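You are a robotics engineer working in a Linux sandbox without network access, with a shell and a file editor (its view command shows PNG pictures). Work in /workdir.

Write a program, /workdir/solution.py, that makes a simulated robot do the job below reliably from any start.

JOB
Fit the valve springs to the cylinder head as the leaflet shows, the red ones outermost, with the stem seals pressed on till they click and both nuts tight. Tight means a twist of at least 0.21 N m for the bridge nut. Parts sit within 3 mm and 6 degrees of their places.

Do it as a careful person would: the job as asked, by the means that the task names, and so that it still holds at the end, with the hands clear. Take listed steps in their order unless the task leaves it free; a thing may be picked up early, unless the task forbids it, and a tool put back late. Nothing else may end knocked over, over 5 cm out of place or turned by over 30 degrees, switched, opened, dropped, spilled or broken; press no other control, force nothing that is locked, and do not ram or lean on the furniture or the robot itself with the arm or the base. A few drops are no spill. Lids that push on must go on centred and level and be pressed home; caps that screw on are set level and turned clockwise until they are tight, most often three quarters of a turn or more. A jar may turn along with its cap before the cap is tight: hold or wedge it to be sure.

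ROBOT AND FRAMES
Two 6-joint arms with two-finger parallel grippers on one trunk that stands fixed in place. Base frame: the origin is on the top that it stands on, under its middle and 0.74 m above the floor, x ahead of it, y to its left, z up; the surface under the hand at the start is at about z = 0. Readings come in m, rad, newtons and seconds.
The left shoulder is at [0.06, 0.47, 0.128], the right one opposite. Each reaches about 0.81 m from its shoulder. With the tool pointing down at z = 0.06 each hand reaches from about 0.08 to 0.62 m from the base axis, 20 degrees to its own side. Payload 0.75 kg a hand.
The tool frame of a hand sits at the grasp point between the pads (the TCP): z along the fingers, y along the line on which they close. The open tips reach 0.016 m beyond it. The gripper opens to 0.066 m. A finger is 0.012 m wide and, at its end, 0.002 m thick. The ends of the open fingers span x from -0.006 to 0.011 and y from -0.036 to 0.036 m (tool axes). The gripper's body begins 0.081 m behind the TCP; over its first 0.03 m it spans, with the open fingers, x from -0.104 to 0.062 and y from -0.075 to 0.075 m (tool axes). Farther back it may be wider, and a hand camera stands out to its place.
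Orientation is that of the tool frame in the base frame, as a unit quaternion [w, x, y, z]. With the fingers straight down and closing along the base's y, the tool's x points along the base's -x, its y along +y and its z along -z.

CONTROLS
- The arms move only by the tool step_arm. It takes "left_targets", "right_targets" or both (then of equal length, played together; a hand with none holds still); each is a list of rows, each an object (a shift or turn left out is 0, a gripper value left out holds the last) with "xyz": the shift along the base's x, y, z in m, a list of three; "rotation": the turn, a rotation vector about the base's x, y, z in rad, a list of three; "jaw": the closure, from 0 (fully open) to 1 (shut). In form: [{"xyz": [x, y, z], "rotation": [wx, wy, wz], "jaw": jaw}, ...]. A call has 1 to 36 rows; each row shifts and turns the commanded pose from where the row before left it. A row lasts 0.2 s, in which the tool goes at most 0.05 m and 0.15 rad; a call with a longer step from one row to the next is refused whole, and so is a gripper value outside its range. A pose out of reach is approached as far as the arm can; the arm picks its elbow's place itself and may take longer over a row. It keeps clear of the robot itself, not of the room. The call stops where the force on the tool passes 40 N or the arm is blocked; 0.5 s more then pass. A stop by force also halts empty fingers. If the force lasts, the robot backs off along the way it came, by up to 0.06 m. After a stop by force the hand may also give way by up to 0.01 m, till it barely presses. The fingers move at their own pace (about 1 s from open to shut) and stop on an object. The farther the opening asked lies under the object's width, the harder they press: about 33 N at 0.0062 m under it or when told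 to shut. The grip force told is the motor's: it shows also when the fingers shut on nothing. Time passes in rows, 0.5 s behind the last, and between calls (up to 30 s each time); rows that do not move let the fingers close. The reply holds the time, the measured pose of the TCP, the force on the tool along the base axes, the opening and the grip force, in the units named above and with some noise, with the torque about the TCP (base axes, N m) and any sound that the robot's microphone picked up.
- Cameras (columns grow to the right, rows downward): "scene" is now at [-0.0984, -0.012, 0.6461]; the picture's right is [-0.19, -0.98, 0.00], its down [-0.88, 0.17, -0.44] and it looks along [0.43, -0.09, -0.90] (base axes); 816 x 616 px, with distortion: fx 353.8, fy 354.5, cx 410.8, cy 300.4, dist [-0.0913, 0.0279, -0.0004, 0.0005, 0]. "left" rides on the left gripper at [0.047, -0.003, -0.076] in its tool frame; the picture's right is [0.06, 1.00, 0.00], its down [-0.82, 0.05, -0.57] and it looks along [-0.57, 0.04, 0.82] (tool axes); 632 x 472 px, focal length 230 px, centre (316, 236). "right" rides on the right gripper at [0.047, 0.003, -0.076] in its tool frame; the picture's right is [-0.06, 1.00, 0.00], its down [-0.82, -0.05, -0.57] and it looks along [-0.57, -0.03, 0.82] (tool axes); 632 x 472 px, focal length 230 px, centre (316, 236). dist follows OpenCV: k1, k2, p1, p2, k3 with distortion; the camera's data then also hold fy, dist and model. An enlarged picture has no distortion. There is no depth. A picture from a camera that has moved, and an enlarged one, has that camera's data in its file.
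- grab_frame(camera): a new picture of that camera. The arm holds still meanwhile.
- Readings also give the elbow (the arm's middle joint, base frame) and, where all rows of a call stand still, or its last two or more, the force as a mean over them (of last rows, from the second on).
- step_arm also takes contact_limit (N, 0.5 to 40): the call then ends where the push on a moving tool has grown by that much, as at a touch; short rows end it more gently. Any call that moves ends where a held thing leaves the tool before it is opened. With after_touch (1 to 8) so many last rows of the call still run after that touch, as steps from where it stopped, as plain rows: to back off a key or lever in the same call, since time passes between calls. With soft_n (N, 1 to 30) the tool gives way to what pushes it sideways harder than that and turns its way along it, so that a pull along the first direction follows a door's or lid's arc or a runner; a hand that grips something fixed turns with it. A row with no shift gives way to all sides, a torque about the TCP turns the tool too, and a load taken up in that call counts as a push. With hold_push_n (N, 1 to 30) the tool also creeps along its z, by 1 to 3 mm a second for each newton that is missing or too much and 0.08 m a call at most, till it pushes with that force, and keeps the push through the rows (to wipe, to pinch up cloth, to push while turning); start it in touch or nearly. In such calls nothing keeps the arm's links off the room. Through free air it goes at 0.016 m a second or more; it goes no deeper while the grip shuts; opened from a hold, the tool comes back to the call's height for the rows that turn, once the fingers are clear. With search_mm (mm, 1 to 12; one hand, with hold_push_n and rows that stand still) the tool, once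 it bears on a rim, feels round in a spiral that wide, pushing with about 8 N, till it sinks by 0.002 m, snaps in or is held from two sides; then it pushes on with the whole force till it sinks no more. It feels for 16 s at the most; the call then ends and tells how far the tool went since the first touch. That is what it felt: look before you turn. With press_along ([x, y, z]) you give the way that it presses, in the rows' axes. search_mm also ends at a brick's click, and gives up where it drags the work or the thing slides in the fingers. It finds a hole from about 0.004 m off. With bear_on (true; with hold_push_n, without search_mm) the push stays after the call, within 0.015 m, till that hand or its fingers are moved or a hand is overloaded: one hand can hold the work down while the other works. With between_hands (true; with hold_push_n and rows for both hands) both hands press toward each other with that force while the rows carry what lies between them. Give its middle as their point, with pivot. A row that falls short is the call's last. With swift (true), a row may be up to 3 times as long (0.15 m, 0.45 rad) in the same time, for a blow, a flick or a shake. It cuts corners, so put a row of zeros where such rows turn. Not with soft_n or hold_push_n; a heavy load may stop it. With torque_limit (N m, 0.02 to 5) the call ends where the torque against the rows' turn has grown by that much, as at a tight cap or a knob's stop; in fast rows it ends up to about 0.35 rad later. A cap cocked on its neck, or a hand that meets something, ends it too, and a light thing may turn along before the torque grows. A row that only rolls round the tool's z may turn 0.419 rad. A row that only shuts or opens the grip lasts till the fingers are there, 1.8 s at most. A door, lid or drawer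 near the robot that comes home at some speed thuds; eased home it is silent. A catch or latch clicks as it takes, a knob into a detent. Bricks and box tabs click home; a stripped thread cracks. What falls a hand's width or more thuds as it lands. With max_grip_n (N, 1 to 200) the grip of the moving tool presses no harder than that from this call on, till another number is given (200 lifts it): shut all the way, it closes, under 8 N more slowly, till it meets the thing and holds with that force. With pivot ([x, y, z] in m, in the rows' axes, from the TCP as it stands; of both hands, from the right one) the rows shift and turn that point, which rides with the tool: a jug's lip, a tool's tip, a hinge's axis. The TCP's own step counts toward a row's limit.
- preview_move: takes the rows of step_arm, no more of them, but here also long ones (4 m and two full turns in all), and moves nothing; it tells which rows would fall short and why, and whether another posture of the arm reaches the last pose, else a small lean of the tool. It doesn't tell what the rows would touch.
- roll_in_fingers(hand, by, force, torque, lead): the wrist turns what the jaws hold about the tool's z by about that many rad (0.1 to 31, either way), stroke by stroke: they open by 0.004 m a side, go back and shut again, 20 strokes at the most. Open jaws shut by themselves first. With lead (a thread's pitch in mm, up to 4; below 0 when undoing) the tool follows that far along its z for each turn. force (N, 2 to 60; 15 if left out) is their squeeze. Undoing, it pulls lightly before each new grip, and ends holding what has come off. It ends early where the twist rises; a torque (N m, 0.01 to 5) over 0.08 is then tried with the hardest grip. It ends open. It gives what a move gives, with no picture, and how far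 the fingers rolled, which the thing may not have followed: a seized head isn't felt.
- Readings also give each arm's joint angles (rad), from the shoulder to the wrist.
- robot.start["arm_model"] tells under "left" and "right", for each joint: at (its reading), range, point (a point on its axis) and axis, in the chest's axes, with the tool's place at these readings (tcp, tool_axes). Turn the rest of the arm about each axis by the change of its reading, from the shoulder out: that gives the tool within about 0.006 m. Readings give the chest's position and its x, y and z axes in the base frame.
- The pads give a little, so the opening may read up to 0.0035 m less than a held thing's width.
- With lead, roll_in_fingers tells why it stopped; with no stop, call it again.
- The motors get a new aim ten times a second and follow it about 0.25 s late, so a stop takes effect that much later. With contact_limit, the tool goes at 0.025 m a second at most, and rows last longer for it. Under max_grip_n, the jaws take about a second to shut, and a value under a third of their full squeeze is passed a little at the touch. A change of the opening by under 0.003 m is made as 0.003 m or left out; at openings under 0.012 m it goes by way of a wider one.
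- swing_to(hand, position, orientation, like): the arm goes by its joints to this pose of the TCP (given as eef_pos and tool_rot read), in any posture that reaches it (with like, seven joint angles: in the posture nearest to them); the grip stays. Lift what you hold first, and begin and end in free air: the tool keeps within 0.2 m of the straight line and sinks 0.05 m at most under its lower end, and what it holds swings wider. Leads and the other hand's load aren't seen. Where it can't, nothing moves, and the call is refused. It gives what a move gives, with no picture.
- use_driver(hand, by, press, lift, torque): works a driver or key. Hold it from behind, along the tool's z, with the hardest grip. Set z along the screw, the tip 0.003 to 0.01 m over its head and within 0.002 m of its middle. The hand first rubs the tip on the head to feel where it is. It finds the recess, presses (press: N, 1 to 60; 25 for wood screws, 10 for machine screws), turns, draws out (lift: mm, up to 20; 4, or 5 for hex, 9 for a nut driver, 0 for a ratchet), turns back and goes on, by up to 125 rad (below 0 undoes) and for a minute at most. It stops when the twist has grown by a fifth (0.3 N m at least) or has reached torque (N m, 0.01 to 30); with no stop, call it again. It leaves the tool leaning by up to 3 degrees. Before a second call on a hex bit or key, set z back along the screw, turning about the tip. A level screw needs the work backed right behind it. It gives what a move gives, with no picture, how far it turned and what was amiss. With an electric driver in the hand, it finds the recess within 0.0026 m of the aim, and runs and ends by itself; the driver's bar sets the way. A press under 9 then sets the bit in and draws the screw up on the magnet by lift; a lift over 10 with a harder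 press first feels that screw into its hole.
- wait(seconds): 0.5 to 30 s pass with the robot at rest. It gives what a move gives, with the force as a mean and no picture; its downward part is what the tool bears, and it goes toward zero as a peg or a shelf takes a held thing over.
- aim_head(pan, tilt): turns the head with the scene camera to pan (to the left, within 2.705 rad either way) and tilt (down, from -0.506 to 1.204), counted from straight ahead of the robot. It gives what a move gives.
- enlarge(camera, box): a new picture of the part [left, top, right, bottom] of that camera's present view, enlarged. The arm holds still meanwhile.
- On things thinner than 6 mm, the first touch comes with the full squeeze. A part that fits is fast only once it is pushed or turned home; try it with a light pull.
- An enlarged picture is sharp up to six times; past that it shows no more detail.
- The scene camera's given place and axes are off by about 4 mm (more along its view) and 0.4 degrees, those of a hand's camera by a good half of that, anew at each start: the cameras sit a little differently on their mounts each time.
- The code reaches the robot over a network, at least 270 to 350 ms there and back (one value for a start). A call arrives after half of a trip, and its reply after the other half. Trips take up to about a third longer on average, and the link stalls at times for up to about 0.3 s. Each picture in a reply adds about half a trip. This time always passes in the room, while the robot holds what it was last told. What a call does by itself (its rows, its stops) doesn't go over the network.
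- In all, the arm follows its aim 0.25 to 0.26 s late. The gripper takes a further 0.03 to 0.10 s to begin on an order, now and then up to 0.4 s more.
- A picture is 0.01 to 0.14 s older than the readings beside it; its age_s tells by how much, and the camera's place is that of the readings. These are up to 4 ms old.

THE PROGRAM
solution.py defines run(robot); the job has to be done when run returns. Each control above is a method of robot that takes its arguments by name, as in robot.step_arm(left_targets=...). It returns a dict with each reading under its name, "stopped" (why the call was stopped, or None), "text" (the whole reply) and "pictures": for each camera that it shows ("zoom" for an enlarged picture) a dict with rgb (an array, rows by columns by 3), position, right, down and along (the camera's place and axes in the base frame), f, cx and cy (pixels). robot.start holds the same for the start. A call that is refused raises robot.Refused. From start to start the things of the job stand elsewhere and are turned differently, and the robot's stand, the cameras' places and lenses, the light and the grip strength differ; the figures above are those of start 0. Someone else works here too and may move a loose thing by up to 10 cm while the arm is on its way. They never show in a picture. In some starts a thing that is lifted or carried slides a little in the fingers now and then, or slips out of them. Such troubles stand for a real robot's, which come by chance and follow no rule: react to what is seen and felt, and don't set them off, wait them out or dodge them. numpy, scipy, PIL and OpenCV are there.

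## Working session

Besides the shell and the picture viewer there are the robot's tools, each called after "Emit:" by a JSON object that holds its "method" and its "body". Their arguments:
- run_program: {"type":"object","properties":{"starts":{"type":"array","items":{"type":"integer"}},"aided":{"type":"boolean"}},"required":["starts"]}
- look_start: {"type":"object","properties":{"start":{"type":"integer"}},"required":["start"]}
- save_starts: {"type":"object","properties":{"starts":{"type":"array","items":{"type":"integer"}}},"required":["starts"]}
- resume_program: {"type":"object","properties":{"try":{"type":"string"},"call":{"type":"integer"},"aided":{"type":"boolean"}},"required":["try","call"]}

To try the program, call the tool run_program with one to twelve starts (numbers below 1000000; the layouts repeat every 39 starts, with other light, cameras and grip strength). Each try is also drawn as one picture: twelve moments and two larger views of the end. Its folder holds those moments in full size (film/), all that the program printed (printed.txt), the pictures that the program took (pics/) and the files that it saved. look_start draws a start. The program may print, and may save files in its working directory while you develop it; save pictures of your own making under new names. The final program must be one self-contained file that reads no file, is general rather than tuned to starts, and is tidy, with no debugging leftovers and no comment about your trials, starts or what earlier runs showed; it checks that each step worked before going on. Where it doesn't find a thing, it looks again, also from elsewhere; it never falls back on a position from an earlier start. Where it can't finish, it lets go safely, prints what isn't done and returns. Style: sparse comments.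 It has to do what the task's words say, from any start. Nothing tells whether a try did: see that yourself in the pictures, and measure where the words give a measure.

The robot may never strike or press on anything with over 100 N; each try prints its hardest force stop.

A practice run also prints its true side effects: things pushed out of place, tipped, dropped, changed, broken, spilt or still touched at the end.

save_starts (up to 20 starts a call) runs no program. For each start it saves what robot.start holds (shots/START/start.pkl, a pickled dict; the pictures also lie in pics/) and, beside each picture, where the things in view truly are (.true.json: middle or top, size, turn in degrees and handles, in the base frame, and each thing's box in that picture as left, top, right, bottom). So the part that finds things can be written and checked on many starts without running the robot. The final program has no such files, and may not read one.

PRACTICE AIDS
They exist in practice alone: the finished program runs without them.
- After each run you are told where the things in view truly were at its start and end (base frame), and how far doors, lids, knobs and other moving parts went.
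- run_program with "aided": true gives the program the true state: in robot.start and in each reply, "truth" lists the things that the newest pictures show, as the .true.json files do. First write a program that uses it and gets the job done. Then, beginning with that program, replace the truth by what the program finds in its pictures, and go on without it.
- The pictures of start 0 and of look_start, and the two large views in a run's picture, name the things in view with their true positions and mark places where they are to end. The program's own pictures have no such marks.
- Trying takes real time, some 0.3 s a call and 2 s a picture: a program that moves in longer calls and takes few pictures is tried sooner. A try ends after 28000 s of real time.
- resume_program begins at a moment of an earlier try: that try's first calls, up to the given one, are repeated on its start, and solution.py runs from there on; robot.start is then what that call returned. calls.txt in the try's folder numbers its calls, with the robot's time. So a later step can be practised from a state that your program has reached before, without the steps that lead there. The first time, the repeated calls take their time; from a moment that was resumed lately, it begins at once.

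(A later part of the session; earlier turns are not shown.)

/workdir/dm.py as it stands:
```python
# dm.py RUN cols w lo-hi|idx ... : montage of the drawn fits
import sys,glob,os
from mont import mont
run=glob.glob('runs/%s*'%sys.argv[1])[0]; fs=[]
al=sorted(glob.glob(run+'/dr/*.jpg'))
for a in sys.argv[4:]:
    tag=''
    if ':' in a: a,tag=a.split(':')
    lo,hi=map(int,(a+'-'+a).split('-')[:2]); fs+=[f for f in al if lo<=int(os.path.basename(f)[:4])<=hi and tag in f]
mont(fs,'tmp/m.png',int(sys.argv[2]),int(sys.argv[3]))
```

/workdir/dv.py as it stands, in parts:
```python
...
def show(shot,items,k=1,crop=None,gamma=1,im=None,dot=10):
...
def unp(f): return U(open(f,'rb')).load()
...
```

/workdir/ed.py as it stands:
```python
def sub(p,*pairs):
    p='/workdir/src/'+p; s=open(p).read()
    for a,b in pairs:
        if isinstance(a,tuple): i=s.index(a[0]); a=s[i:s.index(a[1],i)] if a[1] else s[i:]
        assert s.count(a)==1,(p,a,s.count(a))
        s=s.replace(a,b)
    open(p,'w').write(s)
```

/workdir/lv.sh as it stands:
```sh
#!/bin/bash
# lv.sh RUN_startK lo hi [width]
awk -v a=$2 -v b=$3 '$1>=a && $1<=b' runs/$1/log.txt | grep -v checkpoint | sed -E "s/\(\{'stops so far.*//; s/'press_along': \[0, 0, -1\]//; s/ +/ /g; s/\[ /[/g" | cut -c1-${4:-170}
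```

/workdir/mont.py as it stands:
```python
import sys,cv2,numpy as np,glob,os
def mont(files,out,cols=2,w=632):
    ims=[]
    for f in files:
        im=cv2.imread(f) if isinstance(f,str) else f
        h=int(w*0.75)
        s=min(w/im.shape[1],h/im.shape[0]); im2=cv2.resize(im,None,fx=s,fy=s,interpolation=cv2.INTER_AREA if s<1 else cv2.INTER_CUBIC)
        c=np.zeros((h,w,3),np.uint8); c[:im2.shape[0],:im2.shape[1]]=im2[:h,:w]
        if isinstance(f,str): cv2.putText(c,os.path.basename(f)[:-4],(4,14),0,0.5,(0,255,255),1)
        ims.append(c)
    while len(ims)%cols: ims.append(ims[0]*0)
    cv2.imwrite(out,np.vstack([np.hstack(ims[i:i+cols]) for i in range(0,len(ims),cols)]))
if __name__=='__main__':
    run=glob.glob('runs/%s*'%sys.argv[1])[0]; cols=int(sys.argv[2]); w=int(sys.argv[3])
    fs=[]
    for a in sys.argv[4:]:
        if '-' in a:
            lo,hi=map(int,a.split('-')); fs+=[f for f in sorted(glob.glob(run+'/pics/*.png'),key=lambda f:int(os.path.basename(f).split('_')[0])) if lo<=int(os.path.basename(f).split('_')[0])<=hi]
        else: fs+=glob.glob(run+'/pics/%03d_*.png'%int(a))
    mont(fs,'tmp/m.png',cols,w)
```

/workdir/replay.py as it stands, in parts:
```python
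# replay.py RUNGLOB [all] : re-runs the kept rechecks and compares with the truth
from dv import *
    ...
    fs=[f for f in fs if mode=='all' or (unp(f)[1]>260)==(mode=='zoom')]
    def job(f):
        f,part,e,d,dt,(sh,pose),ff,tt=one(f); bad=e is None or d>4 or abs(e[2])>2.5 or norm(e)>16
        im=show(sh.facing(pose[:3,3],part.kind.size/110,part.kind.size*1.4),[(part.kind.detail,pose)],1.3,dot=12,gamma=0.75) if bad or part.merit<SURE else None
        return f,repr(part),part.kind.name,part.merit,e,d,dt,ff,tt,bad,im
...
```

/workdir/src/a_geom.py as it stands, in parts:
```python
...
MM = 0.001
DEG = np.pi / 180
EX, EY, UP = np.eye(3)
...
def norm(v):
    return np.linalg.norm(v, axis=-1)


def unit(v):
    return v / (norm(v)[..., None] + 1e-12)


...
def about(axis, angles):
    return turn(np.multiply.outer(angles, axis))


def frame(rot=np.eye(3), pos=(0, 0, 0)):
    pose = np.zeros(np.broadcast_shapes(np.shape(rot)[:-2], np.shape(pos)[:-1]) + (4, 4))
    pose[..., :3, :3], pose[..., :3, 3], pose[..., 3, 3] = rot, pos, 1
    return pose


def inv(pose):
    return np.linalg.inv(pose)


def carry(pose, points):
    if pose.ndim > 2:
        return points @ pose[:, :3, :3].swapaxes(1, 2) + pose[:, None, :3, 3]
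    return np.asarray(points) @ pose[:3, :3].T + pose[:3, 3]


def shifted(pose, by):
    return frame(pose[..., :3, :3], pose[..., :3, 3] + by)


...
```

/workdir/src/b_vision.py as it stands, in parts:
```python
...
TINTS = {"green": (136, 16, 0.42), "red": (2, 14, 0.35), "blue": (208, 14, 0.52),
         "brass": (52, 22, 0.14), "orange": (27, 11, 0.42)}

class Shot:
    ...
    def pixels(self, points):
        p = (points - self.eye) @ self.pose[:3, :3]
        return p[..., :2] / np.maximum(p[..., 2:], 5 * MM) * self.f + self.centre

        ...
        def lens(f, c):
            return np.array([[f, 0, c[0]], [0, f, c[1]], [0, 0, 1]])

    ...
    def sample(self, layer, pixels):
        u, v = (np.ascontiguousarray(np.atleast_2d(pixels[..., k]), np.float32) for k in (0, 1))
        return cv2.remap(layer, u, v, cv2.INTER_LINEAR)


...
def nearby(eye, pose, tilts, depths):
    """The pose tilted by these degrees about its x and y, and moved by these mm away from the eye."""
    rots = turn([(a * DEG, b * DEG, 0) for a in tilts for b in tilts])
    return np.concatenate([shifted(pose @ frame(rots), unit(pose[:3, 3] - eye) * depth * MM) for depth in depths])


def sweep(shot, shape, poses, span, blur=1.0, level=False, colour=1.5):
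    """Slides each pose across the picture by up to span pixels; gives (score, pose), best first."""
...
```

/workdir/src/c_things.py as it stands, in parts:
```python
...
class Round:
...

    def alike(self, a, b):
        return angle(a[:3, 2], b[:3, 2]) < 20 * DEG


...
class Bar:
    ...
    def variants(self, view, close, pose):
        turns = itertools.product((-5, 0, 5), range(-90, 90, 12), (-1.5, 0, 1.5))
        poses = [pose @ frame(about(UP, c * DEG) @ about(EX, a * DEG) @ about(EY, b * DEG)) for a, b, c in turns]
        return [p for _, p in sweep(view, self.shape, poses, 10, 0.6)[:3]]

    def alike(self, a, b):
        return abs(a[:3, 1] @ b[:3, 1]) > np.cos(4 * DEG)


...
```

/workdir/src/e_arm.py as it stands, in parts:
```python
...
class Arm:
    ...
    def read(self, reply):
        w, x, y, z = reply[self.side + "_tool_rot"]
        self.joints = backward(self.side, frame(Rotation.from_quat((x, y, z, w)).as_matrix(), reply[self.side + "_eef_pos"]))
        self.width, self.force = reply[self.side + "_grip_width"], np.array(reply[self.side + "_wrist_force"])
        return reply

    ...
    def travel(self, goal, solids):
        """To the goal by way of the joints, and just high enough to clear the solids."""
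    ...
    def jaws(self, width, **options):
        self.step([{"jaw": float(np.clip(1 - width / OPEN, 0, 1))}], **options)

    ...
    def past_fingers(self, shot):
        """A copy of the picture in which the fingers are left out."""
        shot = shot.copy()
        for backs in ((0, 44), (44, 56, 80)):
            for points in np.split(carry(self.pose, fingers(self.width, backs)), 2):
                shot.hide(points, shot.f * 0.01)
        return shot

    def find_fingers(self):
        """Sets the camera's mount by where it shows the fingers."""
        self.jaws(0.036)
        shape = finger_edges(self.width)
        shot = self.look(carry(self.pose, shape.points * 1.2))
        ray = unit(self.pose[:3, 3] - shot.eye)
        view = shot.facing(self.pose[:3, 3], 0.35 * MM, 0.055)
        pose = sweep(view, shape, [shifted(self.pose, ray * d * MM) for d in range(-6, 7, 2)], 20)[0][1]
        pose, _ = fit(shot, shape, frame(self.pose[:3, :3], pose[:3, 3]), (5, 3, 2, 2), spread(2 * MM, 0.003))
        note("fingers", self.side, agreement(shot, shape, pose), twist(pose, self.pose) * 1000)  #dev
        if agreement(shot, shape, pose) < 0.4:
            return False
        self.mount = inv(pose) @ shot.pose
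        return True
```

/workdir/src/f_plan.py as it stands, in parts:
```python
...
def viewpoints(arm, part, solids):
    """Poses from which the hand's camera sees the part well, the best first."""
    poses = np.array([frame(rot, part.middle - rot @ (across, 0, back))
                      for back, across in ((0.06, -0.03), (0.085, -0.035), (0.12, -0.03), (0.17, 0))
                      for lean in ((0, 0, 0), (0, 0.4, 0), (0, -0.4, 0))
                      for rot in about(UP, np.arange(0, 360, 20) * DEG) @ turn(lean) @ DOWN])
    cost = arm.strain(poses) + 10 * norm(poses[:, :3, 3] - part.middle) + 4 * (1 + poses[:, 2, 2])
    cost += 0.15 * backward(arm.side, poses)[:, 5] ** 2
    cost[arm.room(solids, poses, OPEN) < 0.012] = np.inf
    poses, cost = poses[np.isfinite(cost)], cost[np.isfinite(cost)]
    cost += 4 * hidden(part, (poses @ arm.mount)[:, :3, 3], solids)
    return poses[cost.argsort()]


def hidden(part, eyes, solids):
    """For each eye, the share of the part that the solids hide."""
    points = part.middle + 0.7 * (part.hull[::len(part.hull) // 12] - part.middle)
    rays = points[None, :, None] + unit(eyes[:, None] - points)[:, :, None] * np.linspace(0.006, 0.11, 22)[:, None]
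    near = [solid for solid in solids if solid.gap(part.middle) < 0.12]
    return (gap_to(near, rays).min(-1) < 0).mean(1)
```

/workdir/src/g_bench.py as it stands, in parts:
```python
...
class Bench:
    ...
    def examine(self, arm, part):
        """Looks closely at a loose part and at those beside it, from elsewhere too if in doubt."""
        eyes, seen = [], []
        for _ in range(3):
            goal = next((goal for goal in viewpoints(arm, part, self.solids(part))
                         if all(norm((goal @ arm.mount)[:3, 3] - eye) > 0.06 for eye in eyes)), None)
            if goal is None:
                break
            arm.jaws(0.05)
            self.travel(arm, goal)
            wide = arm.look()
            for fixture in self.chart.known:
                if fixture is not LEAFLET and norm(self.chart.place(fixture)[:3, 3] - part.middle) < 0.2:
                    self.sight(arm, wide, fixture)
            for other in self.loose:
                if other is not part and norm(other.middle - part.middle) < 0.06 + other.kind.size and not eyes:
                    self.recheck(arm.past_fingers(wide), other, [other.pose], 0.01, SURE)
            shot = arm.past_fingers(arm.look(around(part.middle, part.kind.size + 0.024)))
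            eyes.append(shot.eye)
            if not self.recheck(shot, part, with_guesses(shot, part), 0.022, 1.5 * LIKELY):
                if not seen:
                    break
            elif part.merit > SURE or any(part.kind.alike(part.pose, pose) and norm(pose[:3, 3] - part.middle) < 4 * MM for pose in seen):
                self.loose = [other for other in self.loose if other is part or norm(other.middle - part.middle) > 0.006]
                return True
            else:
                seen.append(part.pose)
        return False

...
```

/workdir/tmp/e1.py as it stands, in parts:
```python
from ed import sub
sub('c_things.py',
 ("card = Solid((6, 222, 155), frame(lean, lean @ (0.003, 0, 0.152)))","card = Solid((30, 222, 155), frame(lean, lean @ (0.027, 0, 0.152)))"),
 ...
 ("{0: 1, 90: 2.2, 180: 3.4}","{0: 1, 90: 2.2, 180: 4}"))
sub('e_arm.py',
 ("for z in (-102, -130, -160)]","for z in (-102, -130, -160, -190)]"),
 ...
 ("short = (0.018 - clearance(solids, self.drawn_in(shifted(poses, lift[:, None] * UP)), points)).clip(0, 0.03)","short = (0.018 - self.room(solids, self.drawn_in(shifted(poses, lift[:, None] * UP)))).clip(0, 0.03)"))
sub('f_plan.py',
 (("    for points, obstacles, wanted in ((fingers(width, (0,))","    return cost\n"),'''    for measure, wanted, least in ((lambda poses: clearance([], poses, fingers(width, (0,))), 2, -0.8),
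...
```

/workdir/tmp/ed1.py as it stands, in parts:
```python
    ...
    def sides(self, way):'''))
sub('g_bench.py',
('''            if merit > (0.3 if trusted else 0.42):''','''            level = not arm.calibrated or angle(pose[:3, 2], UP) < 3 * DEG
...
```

View /workdir/tmp/m.png

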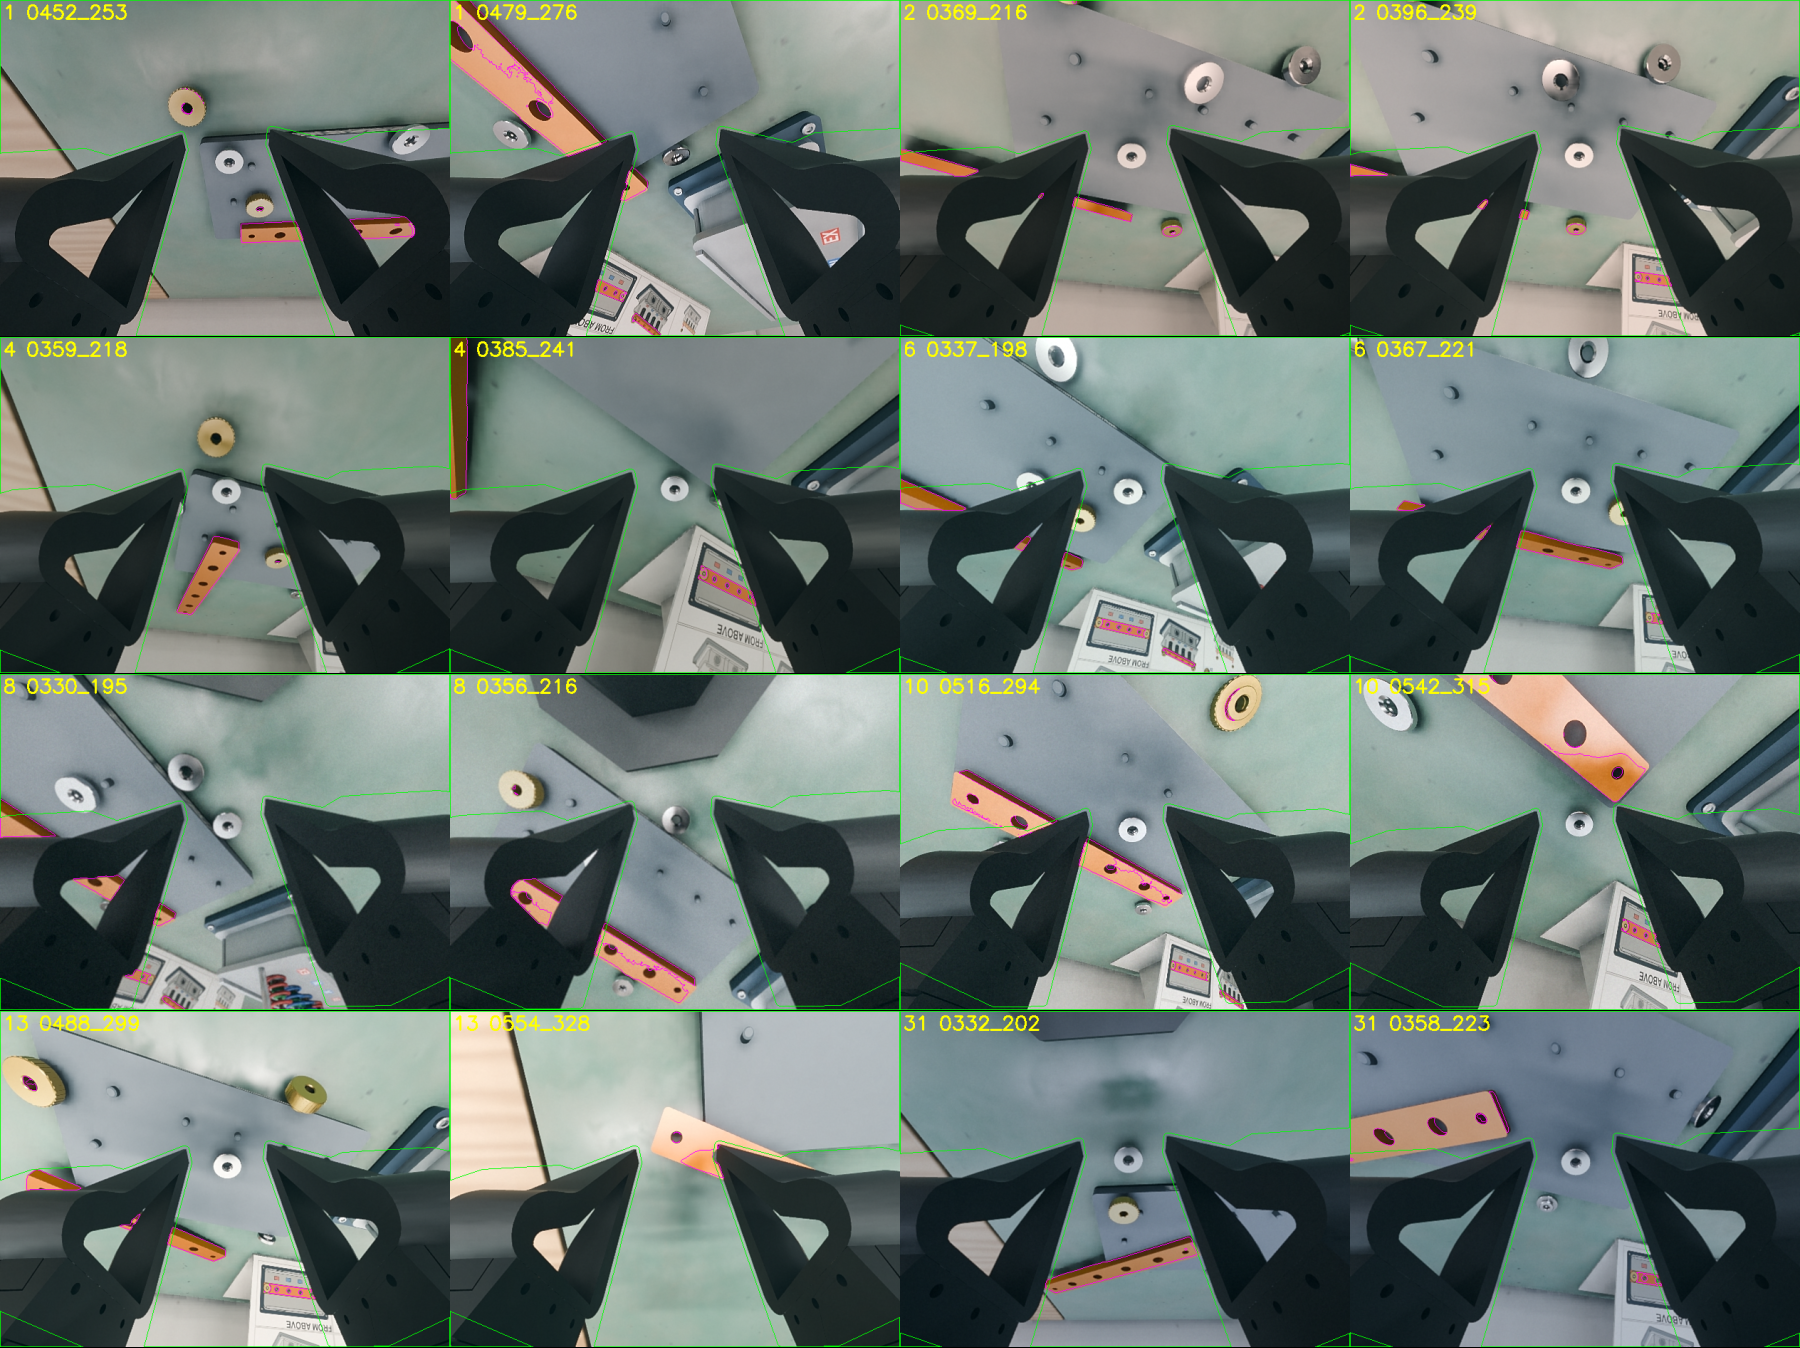

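```bash
cd /workdir && cat > tmp/e2.py <<'E'
from ed import sub
sub('b_vision.py',('"orange": (27, 11, 0.42)','"orange": (27, 13, 0.19)'))
sub('e_arm.py',("    def find_fingers(self):",'''    def blind(self, poses, points):
        """For each pose, the share of these points that the hand's camera would not show."""
        self.lens.pose = self.pose @ self.mount
        shot = self.past_fingers(self.lens)
        return 1 - shot.sample(shot.clear, shot.pixels(carry(self.pose @ inv(poses), points))).mean(1)

    def find_fingers(self):'''))
sub('f_plan.py',("((0.06, -0.03), (0.085, -0.035), (0.12, -0.03), (0.17, 0))","((0.06, -0.03), (0.085, -0.035), (0.09, 0.03), (0.12, -0.03), (0.17, 0))"),
 ("    cost += 4 * hidden(part, (poses @ arm.mount)[:, :3, 3], solids)\n    return poses[cost.argsort()]",
  "    if len(poses):\n        cost += 4 * (hidden(part, (poses @ arm.mount)[:, :3, 3], solids) + arm.blind(poses, part.hull))\n    return poses[cost.argsort()]"))
sub('g_bench.py',("        eyes, seen = [], []\n","        eyes, seen = [], []\n        arm.jaws(0.05)\n"),("            arm.jaws(0.05)\n            self.travel(arm, goal)","            self.travel(arm, goal)"))
s=open('replay.py').read()
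s=s.replace("    def job(f):","    if len(sys.argv)>3: fs=[f for f in fs if sys.argv[3] in unp(f)[6][0].kind.name]\n    def job(f):")
open('replay.py','w').write(s)
E
./py tmp/e2.py; time ./py replay.py 022 all bridge | cut -c1-130
```

```text
0 022/1/0452_253 bridge 0.38 [426.1 -334.6 18.6] t1 true t None err None f230 BAD
1 022/1/0541_318 bridge 0.49 [424.1 -333.5 17.8] t4 true t 0 err [ 0.1  1.5 -1.2] f230 BAD
2 022/10/0516_294 bridge 0.43 [311.7 -282.7 19.4] t1 true t None err None f230 BAD
3 022/13/0554_328 bridge 0.09 [479.9 -421.2 15.7] t7 true t 8 err [3.9 0.8 0.7] f230 
4 022/13/0686_395 bridge 0.07 [489.4 -412.0 23.9] t55 true t 8 err [13.4 10.   8.9] f233 BAD
5 022/13/0703_401 bridge 0.02 [430.3 -554.8 21.1] t57 true t 0 err [110.3 -56.8  -0.9] f233 BAD
6 022/13/0717_407 bridge 0.05 [462.8 -419.0 5.9] t65 true t 8 err [-13.2   3.   -9.1] f233 BAD
7 022/13/0727_410 bridge 0.02 [537.5 -314.9 -5.0] t21 true t 8 err [ 61.5 107.1 -20. ] f233 BAD
8 022/13/0759_413 bridge 0.01 [479.0 -343.6 12.1] t48 true t 8 err [ 3.  78.4 -2.9] f230 BAD
9 022/13/0760_415 bridge 0.38 [478.7 -422.4 11.9] t7 true t 8 err [ 2.7 -0.4 -3.1] f233 BAD
10 022/13/0764_418 bridge 0.10 [499.2 -376.5 11.8] t10 true t 8 err [23.2 45.5 -3.2] f233 BAD
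11 022/2/0369_216 bridge 0.25 [448.8 -490.8 19.7] t42 true t 41 err [-2.2  2.2  4.7] f230 BAD
12 022/2/0396_239 bridge 0.12 [446.8 -487.7 11.1] t35 true t 41 err [-4.2  5.3 -3.9] f230 BAD
13 022/2/0454_268 bridge 0.27 [451.8 -489.3 18.2] t41 true t 41 err [0.8 3.7 3.2] f230 BAD
14 022/2/0557_327 bridge 0.05 [452.9 -491.9 5.5] t64 true t 40 err [ 1.9  1.1 -9.5] f233 BAD
15 022/31/0358_223 bridge 0.07 [424.6 -493.2 15.1] t10 true t 0 err [-5.4 -0.2 -3.9] f230 BAD
16 022/31/0386_244 bridge 0.03 [433.4 -481.0 6.9] t79 true t 0 err [  3.4  12.  -12.1] f230 BAD
17 022/4/0385_241 bridge 0.05 [473.2 -333.3 6.8] t54 true t 5 err [-5.8 20.7 -9.2] f230 BAD
18 022/6/0337_198 bridge 0.01 [402.8 -385.2 21.9] t21 true t None err None f230 BAD
19 022/6/0367_221 bridge 0.11 [411.9 -393.9 23.7] t37 true t 17 err [ -3.1 -21.9   6.7] f230 BAD
20 022/6/0395_242 bridge 0.14 [414.7 -374.4 12.2] t27 true t 17 err [-0.3 -2.4 -4.8] f230 BAD
21 022/8/0330_195 bridge 0.13 [325.6 -353.6 18.3] t4 true t 0 err [ 5.6 11.4 -0.7] f230 
22 022/8/0356_216 bridge 0.22 [329.3 -359.6 13.8] t2 true t 0 err [ 9.3  5.4 -5.2] f230 BAD
bridge 77 merit min 0.09 med 0.40 err [ 0.6  0.9 -0.8] [4.1 2.5 0.8] tilt 1.1 max 4.0 1.0s
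real	0m50.961s
user	1m34.905s
sys	0m3.334s
```

View /workdir/tmp/m.png

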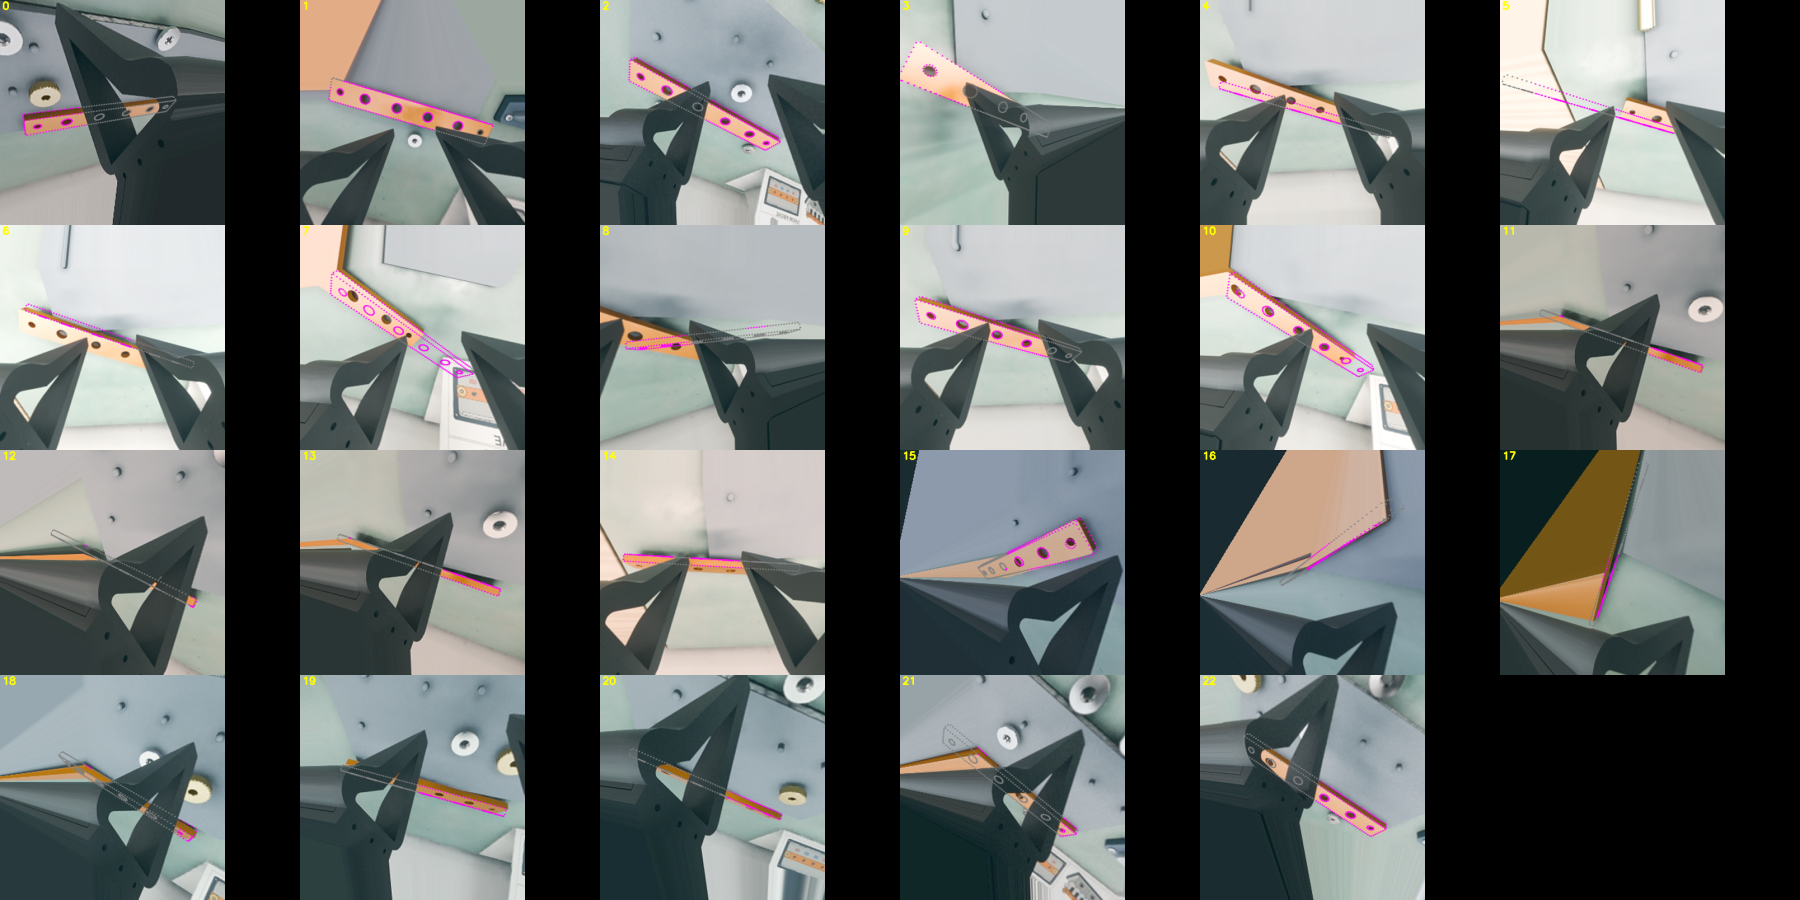

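```bash
cd /workdir && cat > tmp/e3.py <<'E'
from ed import sub
sub('c_things.py',(("        turns = itertools.product((-5, 0, 5), range(-90, 90, 12)","    def alike(self, a, b):\n        return abs(a[:3, 1]"),'''        rolls = pose @ frame(about(EY, np.arange(-90, 90, 12) * DEG))
        poses = [shifted(roll @ frame(about(UP, a * DEG)), unit(pose[:3, 3] - view.eye) * depth * MM)
                 for roll in rolls for a in (-1.5, 0, 1.5) for depth in (-12, 0, 12)]
        return [sweep(view, self.shape, nearby(view.eye, pose, (-6, -3, 0, 3, 6), (-5, 0, 5)), 4, 0.6)[0][1]
                for _, pose in sweep(view, self.shape, poses, 10, 0.8)[:3]]

'''))
sub('g_bench.py',("                if other is not part and norm(other.middle - part.middle) < 0.06 + other.kind.size and not eyes:\n",
 "                beside = other is not part and norm(other.middle - part.middle) < 0.06 + other.kind.size\n                if beside and not eyes and arm.blind(arm.pose[None], other.hull)[0] < 0.2:\n"))
E
./py tmp/e3.py; time ./py replay.py 022 all bridge | cut -c1-130
```

```text
0 022/1/0452_253 bridge 0.39 [426.5 -334.6 18.3] t0 true t None err None f230 BAD
1 022/1/0509_297 bridge 0.42 [428.9 -334.3 16.5] t1 true t 0 err [ 4.9  0.7 -2.5] f230 BAD
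2 022/1/0541_318 bridge 0.49 [424.1 -333.4 17.8] t4 true t 0 err [ 0.1  1.6 -1.2] f230 BAD
3 022/10/0516_294 bridge 0.43 [311.8 -282.7 19.4] t1 true t None err None f230 BAD
4 022/13/0488_299 bridge 0.33 [483.4 -420.0 11.3] t7 true t 8 err [ 7.4  2.  -3.7] f230 BAD
5 022/13/0554_328 bridge 0.09 [479.9 -421.3 15.2] t8 true t 8 err [3.9 0.7 0.2] f230 
6 022/13/0703_401 bridge 0.03 [438.9 -510.5 17.6] t26 true t 8 err [-37.1 -88.5   2.6] f233 BAD
7 022/13/0717_407 bridge 0.05 [486.1 -475.6 -7.6] t55 true t 8 err [ 10.1 -53.6 -22.6] f233 BAD
8 022/13/0727_410 bridge 0.03 [538.5 -294.4 4.8] t8 true t 8 err [ 62.5 127.6 -10.2] f233 BAD
9 022/13/0759_413 bridge 0.01 [482.2 -342.2 7.7] t48 true t 8 err [ 6.2 79.8 -7.3] f230 BAD
10 022/13/0764_418 bridge 0.03 [502.2 -375.2 12.7] t19 true t 8 err [26.2 46.8 -2.3] f233 BAD
11 022/13/0830_424 bridge 0.37 [478.9 -422.7 12.5] t7 true t 8 err [ 2.9 -0.7 -2.5] f233 BAD
12 022/2/0396_239 bridge 0.12 [468.6 -488.7 10.2] t56 true t 41 err [17.6  4.3 -4.8] f230 BAD
13 022/2/0454_268 bridge 0.27 [451.5 -489.2 18.5] t41 true t 41 err [0.5 3.8 3.5] f230 BAD
14 022/2/0557_327 bridge 0.05 [452.9 -492.2 5.4] t64 true t 40 err [ 1.9  0.8 -9.6] f233 BAD
15 022/31/0332_202 bridge 0.32 [430.0 -491.8 16.5] t1 true t 0 err [ 0.   1.2 -2.5] f230 BAD
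16 022/31/0386_244 bridge 0.02 [437.2 -508.3 -19.8] t78 true t 0 err [  7.2 -15.3 -38.8] f230 BAD
17 022/4/0385_241 bridge 0.06 [465.1 -329.2 13.7] t52 true t 5 err [-13.9  24.8  -2.3] f230 BAD
18 022/6/0337_198 bridge 0.29 [419.5 -375.0 11.6] t17 true t None err None f230 BAD
19 022/6/0395_242 bridge 0.12 [431.8 -379.0 4.9] t28 true t 17 err [ 16.8  -7.  -12.1] f230 BAD
20 022/8/0330_195 bridge 0.17 [334.2 -356.9 11.8] t2 true t 0 err [14.2  8.1 -7.2] f230 BAD
21 022/8/0356_216 bridge 0.22 [328.8 -359.7 14.3] t2 true t 0 err [ 8.8  5.3 -4.7] f230 BAD
22 022/8/0384_237 bridge 0.06 [324.9 -354.0 15.3] t91 true t 0 err [ 4.9 11.  -3.7] f230 BAD
23 022/8/0415_258 bridge 0.29 [324.3 -362.0 18.8] t8 true t 0 err [ 4.3  3.  -0.2] f230 BAD
bridge 75 merit min 0.09 med 0.39 err [ 0.4  0.7 -0.8] [4.1 2.3 0.7] tilt 1.0 max 3.8 1.7s
real	1m23.188s
user	2m39.668s
sys	0m3.365s
```

```bash
cd /workdir && ./lv.sh 022_start13 418 436 150; echo; ./lv.sh 022_start13 596 611 150; echo;  ./lv.sh 022_start6 503 519 150
```

```text
 418 806 recheck retainer 0.39 [350.8 -218.5 38.4] t31 moved [-1.16 0.65 0.91]
 418 806 held [4.18 -0.14 11.8 ] [-0.5 0.04 -0.86] width 25.5
 418 806 fitting cost 0.3 right lean 30
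 419 812 > step r 19 [-31.7 233.8 88. ] pos [324.7 18.3 147.1] F [-0.2 -0.4 0.9] w 25.5 
 420 812 sight head 0.69 7 [-0.37 -0.39 0.87 -0.24 -0.03 -0.3 ]
 421 812 recheck retainer 0.39 [325.0 24.0 134.8] t0 moved [-0.04 -0.11 -0.09]
 421 812 held [4.25 -0.16 11.72] [-0.51 0.04 -0.86] width 25.5
 422 815 > step r 3 [3.7 -0.9 -10.3] pos [324. 19.3 136.8] F [1.3 -0.1 1.9] w 25.5 
 423 815 sight head 0.68 7 [0.02 -0.02 0.49 -0.14 -0.09 -0.15]
 424 815 recheck retainer 0.37 [324.2 24.9 124.7] t0 moved [0. 0.02 -0.25]
 424 815 held [4.22 -0.15 11.76] [-0.5 0.04 -0.86] width 25.5
 425 818 > step r 2 [0.5 -0. -0.8] pos [324.3 19.1 132.9] F [0.9 0. 1. ] w 25.5 
 426 820 > step r 4 [-1.3 1.1 -7.1] pos [324.8 20.7 130.3] F [-0.3 0.1 3.1] w 25.5 
 427 822 > step r 6 [0. 0. 0.] {'hold_push_n': 2.5, } pos [325. 20.9 130.1] F [-0.6 -2.5 5.7] w 25.5 
 428 822 sight head 0.67 7 [-0.17 -0.07 0.2 -0.15 -0.13 -0.27]
 429 822 recheck retainer 0.38 [325.3 26.6 118.1] t1 moved [-0. -0.03 -0.07]
 429 822 held [4.25 -0.15 11.73] [-0.5 0.04 -0.86] width 25.5
 429 822 over seat [-0.62 1.21 6.14] tilt 0.5
 430 841 > step r 5 [0. 0. 0.] {'hold_push_n': 8.0, , 'search_mm': 3.5} pos [326.5 22. 129.9] F [1.5 1. 9.7] w 25.3 {'the right tool went since the fi
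 431 841 sight head 0.72 7 [-0.19 -0.12 0.03 -0.19 -0.08 -0.24]
 432 841 recheck retainer 0.40 [326.6 27.6 117.9] t8 moved [-0.12 -0.43 -0.06]
 432 841 held [4.58 -0.22 11.45] [-0.64 0.06 -0.76] width 25.3
 432 841 over seat [0.8 2.23 5.91] tilt 7.8
 433 860 > step r 5 [0. 0. 0.] {'hold_push_n': 8.0, , 'search_mm': 3.5} pos [327.1 22.4 129.6] F [1. 1. 9.8] w 25.3 {'the right tool went since the fi
 434 860 sight head 0.71 7 [-0.38 0.01 0.11 -0.14 -0.14 -0.22]
 435 860 recheck retainer 0.39 [327.2 27.8 118.0] t8 moved [0.02 -0.04 -0.04]
 435 860 held [4.55 -0.21 11.52] [-0.64 0.06 -0.76] width 25.3
 435 860 over seat [1.44 2.49 6.04] tilt 7.8
 435 860 TROUBLE a retainer did not go on
 436 862 > step l 1 [0. 0. 0.] 0.390909090909091 pos [245.7 468.4 301.5] F [-1.2 -0.3 -1.5] w 40.3 

 596 1128 recheck retainer 0.11 [325.5 -117.8 135.2] t7 moved [0.11 9.36 -3.64]
 596 1128 held [4.64 1.29 22.73] [-0.85 -0.05 -0.52] width 25.3
 597 1132 > step r 3 [1.4 -10.3 -17.1] pos [320.8 -139. 141.3] F [0. -0.1 0.7] w 25.3 
 598 1133 > step r 2 [3.3 2. 14.1] pos [321.8 -139.4 144.7] F [1.1 0.7 -2.1] w 25.3 
 599 1133 sight head 0.67 7 [-0.12 -0.17 0.41 0.17 -0.06 0.09]
 600 1133 recheck retainer 0.05 [325.8 -111.8 117.4] t30 moved [1.56 13.04 -7.08]
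 600 1133 held [3.86 2.4 37.63] [-0.99 -0.15 -0.03] width 25.3
 601 1137 > step r 7 [-3.1 -25. -18.9] pos [321.1 -159. 136.7] F [4. 6.7 1.3] w 25.3 
 602 1138 > step r 2 [-0.2 -1.8 -0.5] pos [321.1 -159.3 136.7] F [5.1 11.7 1.1] w 25.3 
 603 1139 > step r 2 [0.3 -1.9 6. ] pos [321. -159.3 136.6] F [8.5 15.6 -6.8] w 25.3 
 604 1141 > step r 2 [0.3 -1.7 -0.4] pos [321.1 -159.5 136.8] F [9.7 18.8 -6.3] w 25.3 
 605 1142 > step r 2 [0.3 -1.6 -0.4] pos [320.9 -160. 137.1] F [9.9 17.8 -7. ] w 25.3 
 606 1143 > step r 2 [0.5 -1.2 -2.9] pos [320.9 -160.1 137.2] F [8.7 18.3 -3.4] w 25.3 
 607 1146 > step r 7 [1.5 -1.4 -13.3] pos [321.2 -160.9 136.6] F [5.6 15.1 8.9] w 25.3 
 608 1148 > step r 6 [0. 0. 0.] {'hold_push_n': 2.5, } pos [321. -161.6 135.3] F [6.1 16.3 3.4] w 25.3 
 609 1148 sight head 0.33 7 [-6.96 -9.5 -0.19 -0.13 0.39 2.2 ]
 609 1148 sight head 0.34 32 [-23.05 1.64 -2.68 -0.59 1.08 7.63]
 610 1148 recheck retainer 0.09 [324.0 -125.3 126.5] t15 moved [0.57 -0.63 2.96]
 610 1148 held [0.88 1.22 37.17] [-0.97 -0.04 -0.24] width 25.3
 610 1148 over seat [-1.91 -0.49 14.53] tilt 15.1
 610 1148 TROUBLE a retainer did not go on
 611 1151 > step l 1 [0. 0. 0.] 0.32878787878787874 pos [246.5 468.5 301.5] F [2. -0.9 1. ] w 44.2 

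 503 908 > step r 7 [0.1 -2.5 -3.3] pos [275.3 65.7 166.2] F [2. 4.1 3.1] w 28.3 
 504 910 > step r 8 [0. 0. 0.] {'hold_push_n': 2.5, } pos [273.1 65.6 164.8] F [0. 0.4 0.9] w 28.3 
 505 910 sight head 0.74 7 [-0.55 -0.11 0.11 -0.09 -0.21 -0.11]
 506 910 recheck nut 0.32 [273.3 62.3 147.1] t1 moved [-0.03 -0.07 -0.14]
 506 910 held [4.68 0.03 13.73] [-0.26 -0. -0.96] width 28.3
 506 910 over seat [0.16 0.13 12.58] tilt 1.1
 507 930 > step r 5 [0. 0. 0.] {'hold_push_n': 8.0, , 'search_mm': 3.5} pos [272.5 65.3 158.4] F [-2.2 -13.8 13.2] w 28.3 {'the right tool went since 
 508 930 sight head 0.72 7 [0.04 0.21 -1.16 0.36 -0.76 0.09]
 509 930 recheck nut 0.31 [273.1 61.9 141.8] t0 moved [-0.13 -0.45 1.04]
 509 930 held [4.82 0.05 12.6 ] [-0.3 -0.01 -0.95] width 28.3
 509 930 over seat [-0.03 -0.22 7.35] tilt 0.1
 510 932 > step r 1 [0. 0. 0.] 0.3893939393939394 pos [267.5 71.5 147.1] F [0.5 -0.3 5. ] w 40.4 
 511 935 > step r 8 [-4.3 8. 22.9] pos [264.6 76.6 157.8] F [-1.1 -6.3 -3.9] w 40.6 
 512 937 > step r 6 [1.7 -6.9 38.3] pos [260.6 74.7 186.3] F [-0.9 0.7 -2.4] w 40.3 
 513 937 sight head 0.73 7 [-0.14 0. -0.55 0.17 -0.45 0.05]
 514 937 recheck nut 0.05 [267.1 63.5 138.7] t15 moved [-5.97 1.33 -3.82]
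 515 939 > step r 1 [0. 0. 0.] 0.24242424242424243 pos [260.4 74.6 187.4] F [0.4 1.7 -1.6] w 50.3 
 516 941 > step r 5 [-17.1 -54.2 -8.4] pos [245.6 21.1 189.2] F [2.7 6.2 0.7] w 50.3 
 517 941 sight head 0.76 7 [-0.35 -0.58 0.95 -0.24 0.24 -0.13]
 518 941 recheck nut 0.32 [267.3 61.3 143.2] t45 moved [-5.8 -0.88 0.7 ]
 518 941 TRUTH bridge nut [0.27, 0.063, 0.143] tilt 45
 518 941 over seat [-5.79 -0.88 8.7 ] tilt 45.4
 518 941 TROUBLE a nut does not sit right
 519 944 > step l 1 [0. 0. 0.] 0.3893939393939394 pos [243.9 465.7 298.5] F [-0.3 0. 0.6] w 40.3 
```

```bash
cd /workdir && ./lv.sh 022_start13 583 596 150; ./py dm.py 022_start13 4 420 588-611:part; grep -h -A7 "search_mm" runs/02[012]_*/log.txt | grep -E "search_mm|step . 1 " | sed -E "s/'press_along': \[0, 0, -1\]//; s/ +/ /g; s/\[ /[/g; s/\{'hold_push_n': 8.0, , 'search_mm': 3.5\}/SEARCH/" | cut -c1-260 | head -40
```

```text
 583 1103 sight retainer board 0.60 13 [-0.49 -0.22 -0.1 0.07 0. 0.14]
 583 1103 recheck retainer 0.05 [456.2 -321.8 -3.9] t99 moved [4.61 -9.47 -14.14]
 583 1103 recheck bridge 0.39 [478.1 -421.2 14.3] t8 moved [1.88 -1.97 -1.72]
 584 1103 recheck retainer 0.21 [452.3 -257.6 12.2] t70 moved [-7.04 0.54 -0.38]
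 584 1103 grip retainer tilt 70 lean 18 [7.98 0. 13.32] cost 0.3 [1. 3.8 3.9 5.6 7.6 inf]
 585 1107 > step r 1 [0. 0. 0.] 0.4121212121212121 pos [428.1 -272.3 74.4] F [2.4 0.1 -0.6] w 38.7 
 586 1111 > step r 16 [37. 11.8 -43.6] pos [465.7 -256.3 41.6] F [-0.5 -0.3 4.1] w 38.7 
 587 1111 recheck retainer 0.34 [453.3 -257.5 12.0] t70 moved [1. 0.15 -0.2 ]
 588 1113 > step r 2 [4.1 -1.7 -0.5] pos [464.6 -256.6 38.6] F [-4.5 -1.4 1.2] w 38.7 
 589 1115 > step r 2 [1.9 -2.3 -0.9] pos [466.5 -258.2 36.6] F [-6.2 -2.4 2.8] w 38.7 
 590 1116 > step r 3 [-8.9 1.2 -15.4] {'contact_limit': 18} pos [462.1 -259.3 24.9] F [-3.8 -1.7 3.2] w 38.7 
 590 1116 miss [0.56 -0.06 0.14 -3.22 -3.42 1.12]
 591 1118 > step r 1 [0. 0. 0.] 1.0 pos [462.2 -259.1 24.5] F [2.7 1.1 6.8] w 25.3 
 591 1118 closed 25.3 force [2.7 1.1 6.8]
 592 1120 > step r 7 [4.7 0.8 44.5] pos [461.7 -259.7 51.9] F [1.4 -0.3 -3.4] w 25.3 
 593 1120 recheck retainer 0.26 [453.1 -257.4 39.4] t70 moved [0.29 0.27 -0.06]
 593 1120 held [7.44 -0.04 13.18] [-0.79 0. -0.61] width 25.3
 593 1120 fitting cost 1.0 right lean 52
 594 1128 > step r 31 [-145.3 128.1 89.7] pos [324. -131.5 155.7] F [0.7 1.1 1.1] w 25.3 
 595 1128 sight head 0.60 7 [-0.72 -0.08 0.4 0.1 0.01 0.09]
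 596 1128 recheck retainer 0.11 [325.5 -117.8 135.2] t7 moved [0.11 9.36 -3.64]
 596 1128 held [4.64 1.29 22.73] [-0.85 -0.05 -0.52] width 25.3
 74 159 > step l 5 [0. 0. 0.] SEARCH pos [325.8 -114.9 104.2] F [4.5 -15. 7.7] w 14.1 {'the left tool went since the first touch': [0.0, 0.0014, -0.0004]}
 77 162 > step l 1 [0. 0. 0.] 0.6045454545454546 pos [324.6 -114.2 104.5] F [-4. 5.5 -0.1] w 26.3 
 180 398 > step r 5 [0. 0. 0.] SEARCH pos [318.9 -83.2 94.7] F [-3.1 -7.2 12.5] w 14.1 {'the right tool went since the first touch': [0.0, -0.0003, -0.0004]}
 183 401 > step r 1 [0. 0. 0.] 0.6045454545454546 pos [316.9 -83.5 88.4] F [-0.1 -4.5 6.3] w 25.5 
 224 487 > step l 5 [0. 0. 0.] SEARCH pos [323.9 -23.6 100.6] F [-6.4 9.4 11.9] w 14.4 {'the left tool went since the first touch': [0.0, 0.0003, -0.0002]}
 227 490 > step l 1 [0. 0. 0.] 0.6000000000000001 pos [327. -22. 92.7] F [-4.8 7.3 5.2] w 26.6 
 111 212 > step l 5 [0. 0. 0.] SEARCH pos [226.6 22.1 97. ] F [-0.2 -0.5 4.2] w 14.1 stopped in row 5 (left hand): it sank and bears again, or is held from two sides; the commanded pose is now the measured one {'the left tool went since the first touch': [-0.0
 114 215 > step l 1 [0. 0. 0.] 0.6045454545454546 pos [226.7 21.6 97. ] F [1.4 -2.2 0.7] w 26.1 
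 176 333 > step l 5 [0. 0. 0.] SEARCH pos [213.3 75.7 95.5] F [0.6 0.3 0.8] w 14.6 stopped in row 5 (left hand): it sank and bears again, or is held from two sides; the commanded pose is now the measured one {'the left tool went since the first touch': [-0.000
 179 336 > step l 1 [0. 0. 0.] 0.5969696969696969 pos [213.2 76.2 95.2] F [-0.5 0.3 -0.3] w 26.6 
 257 469 > step l 5 [0. 0. 0.] SEARCH pos [229.1 120.8 97. ] F [-2.3 4.5 9.9] w 14.2 {'the left tool went since the first touch': [-0.0001, -0.0002, -0.0001]}
 260 473 > step l 1 [0. 0. 0.] 0.603030303030303 pos [229.2 120.7 97.2] F [-0.5 0.7 0.1] w 26.2 
 383 714 > step l 5 [0. 0. 0.] SEARCH pos [223.4 127. 106.3] F [-6.4 10.1 12.8] w 25.0 {'the left tool went since the first touch': [0.0005, -0.0001, -0.0025]}
 386 719 > step l 1 [0. 0. 0.] 0.43939393939393934 pos [222.9 125.9 106.6] F [-0.1 -0.5 -0.7] w 36.8 
 415 792 > step l 5 [0. 0. 0.] SEARCH pos [228.3 122.1 97.9] F [-3.6 3. 9.8] w 25.0 {'the left tool went since the first touch': [0.0, 0.0002, -0.0004]}
 418 797 > step l 1 [0. 0. 0.] 0.43939393939393934 pos [228.5 122. 98. ] F [0.7 0.7 -0.2] w 37.0 
 506 961 > step l 5 [0. 0. 0.] SEARCH pos [228.3 71.8 109.2] F [-2.7 3.5 8.5] w 24.8 {'the left tool went since the first touch': [0.0005, -0.0002, -0.0007]}
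 509 965 > step l 1 [0. 0. 0.] 0.4424242424242425 pos [228.3 71.7 109.2] F [0.5 -1.5 -0.3] w 36.6 
 268 529 > step l 5 [0. 0. 0.] SEARCH pos [326.4 31.8 97.4] F [-1.6 2.1 2.8] w 14.5 stopped in row 5 (left hand): it sank and bears again, or is held from two sides; the commanded pose is now the measured one {'the left tool went since the first touch': [-0.00
 271 532 > step l 1 [0. 0. 0.] 0.5984848484848484 pos [325.8 32.1 97.4] F [-1.5 0.9 -0.8] w 26.5 
 430 841 > step r 5 [0. 0. 0.] SEARCH pos [326.5 22. 129.9] F [1.5 1. 9.7] w 25.3 {'the right tool went since the first touch': [0.0009, 0.0009, -0.0002]}
 433 860 > step r 5 [0. 0. 0.] SEARCH pos [327.1 22.4 129.6] F [1. 1. 9.8] w 25.3 {'the right tool went since the first touch': [0.0007, 0.0004, 0.0001]}
 436 862 > step l 1 [0. 0. 0.] 0.390909090909091 pos [245.7 468.4 301.5] F [-1.2 -0.3 -1.5] w 40.3 
 613 1088 > step r 5 [0. 0. 0.] SEARCH pos [317.8 64.1 154.9] F [-0.1 -2.7 -1.5] w 28.4 stopped in row 5 (right hand): it sank and bears again, or is held from two sides; the commanded pose is now the measured one {'the right tool went since the first touch': 
 616 1091 > step r 1 [0. 0. 0.] 0.3878787878787878 pos [317.8 64.1 155. ] F [-0.6 -3. -0.7] w 40.3 
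 109 222 > step l 5 [0. 0. 0.] SEARCH pos [324.4 -74.8 97.7] F [-1.2 2. 1.3] w 13.9 stopped in row 5 (left hand): it sank and bears again, or is held from two sides; the commanded pose is now the measured one {'the left tool went since the first touch': [-0.00
 112 225 > step l 1 [0. 0. 0.] 0.6075757575757577 pos [324.6 -74.3 97.9] F [-0.5 0.5 -0.4] w 25.8 
 87 204 > step r 5 [0. 0. 0.] SEARCH pos [323.1 -32. 96.2] F [-6. -2.7 12.2] w 14.4 {'the right tool went since the first touch': [0.0004, -0.0008, -0.0004]}
 90 206 > step r 1 [0. 0. 0.] 0.6000000000000001 pos [329.3 -36.7 88.5] F [-1.9 -1.2 7.2] w 26.5 
 172 360 > step l 5 [0. 0. 0.] SEARCH pos [326. 72.1 96.1] F [-2. 6.2 10. ] w 14.0 {'the left tool went since the first touch': [-0.0002, -0.0002, 0.0]}
 175 362 > step l 1 [0. 0. 0.] 0.606060606060606 pos [323.8 69.3 88.1] F [0.4 0.2 1.8] w 26.1 
 215 428 > step l 5 [0. 0. 0.] SEARCH pos [326.8 122.4 98.5] F [-0.8 0.2 3.5] w 14.0 stopped in row 5 (left hand): it sank and bears again, or is held from two sides; the commanded pose is now the measured one {'the left tool went since the first touch': [0.0,
 218 430 > step l 1 [0. 0. 0.] 0.606060606060606 pos [325.7 123.1 98.7] F [-2. 2.2 -0.8] w 26.1 
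 287 566 > step l 5 [0. 0. 0.] SEARCH pos [316.5 118.6 96.4] F [-5.2 1.9 8.6] w 24.2 {'the left tool went since the first touch': [0.0012, -0.0012, 0.0]}
 290 568 > step l 1 [0. 0. 0.] 0.45151515151515165 pos [319.6 117.9 93.8] F [-1.5 1.8 1.1] w 36.3 
 349 698 > step l 5 [0. 0. 0.] SEARCH pos [328.7 71.4 96.4] F [-1. -1. 11.] w 25.0 {'the left tool went since the first touch': [0.0015, -0.0001, -0.0022]}
 352 701 > step l 1 [0. 0. 0.] 0.43939393939393934 pos [331.4 73.7 91.2] F [0.6 -1.4 1.6] w 36.7 
 150 296 > step l 5 [0. 0. 0.] SEARCH pos [275.5 -22.2 97.5] F [-0.6 1.3 1.2] w 14.0 stopped in row 5 (left hand): it sank and bears again, or is held from two sides; the commanded pose is now the measured one {'the left tool went since the first touch': [0.00
 153 299 > step l 1 [0. 0. 0.] 0.606060606060606 pos [275.3 -22.1 97.7] F [-1.5 1.7 -0.5] w 26.1 
 475 864 > step r 5 [0. 0. 0.] SEARCH pos [271.2 -42.9 134.7] F [3.6 -3.1 7.7] w 33.5 {'the right tool went since the first touch': [-0.0006, 0.001, -0.0013]}
```

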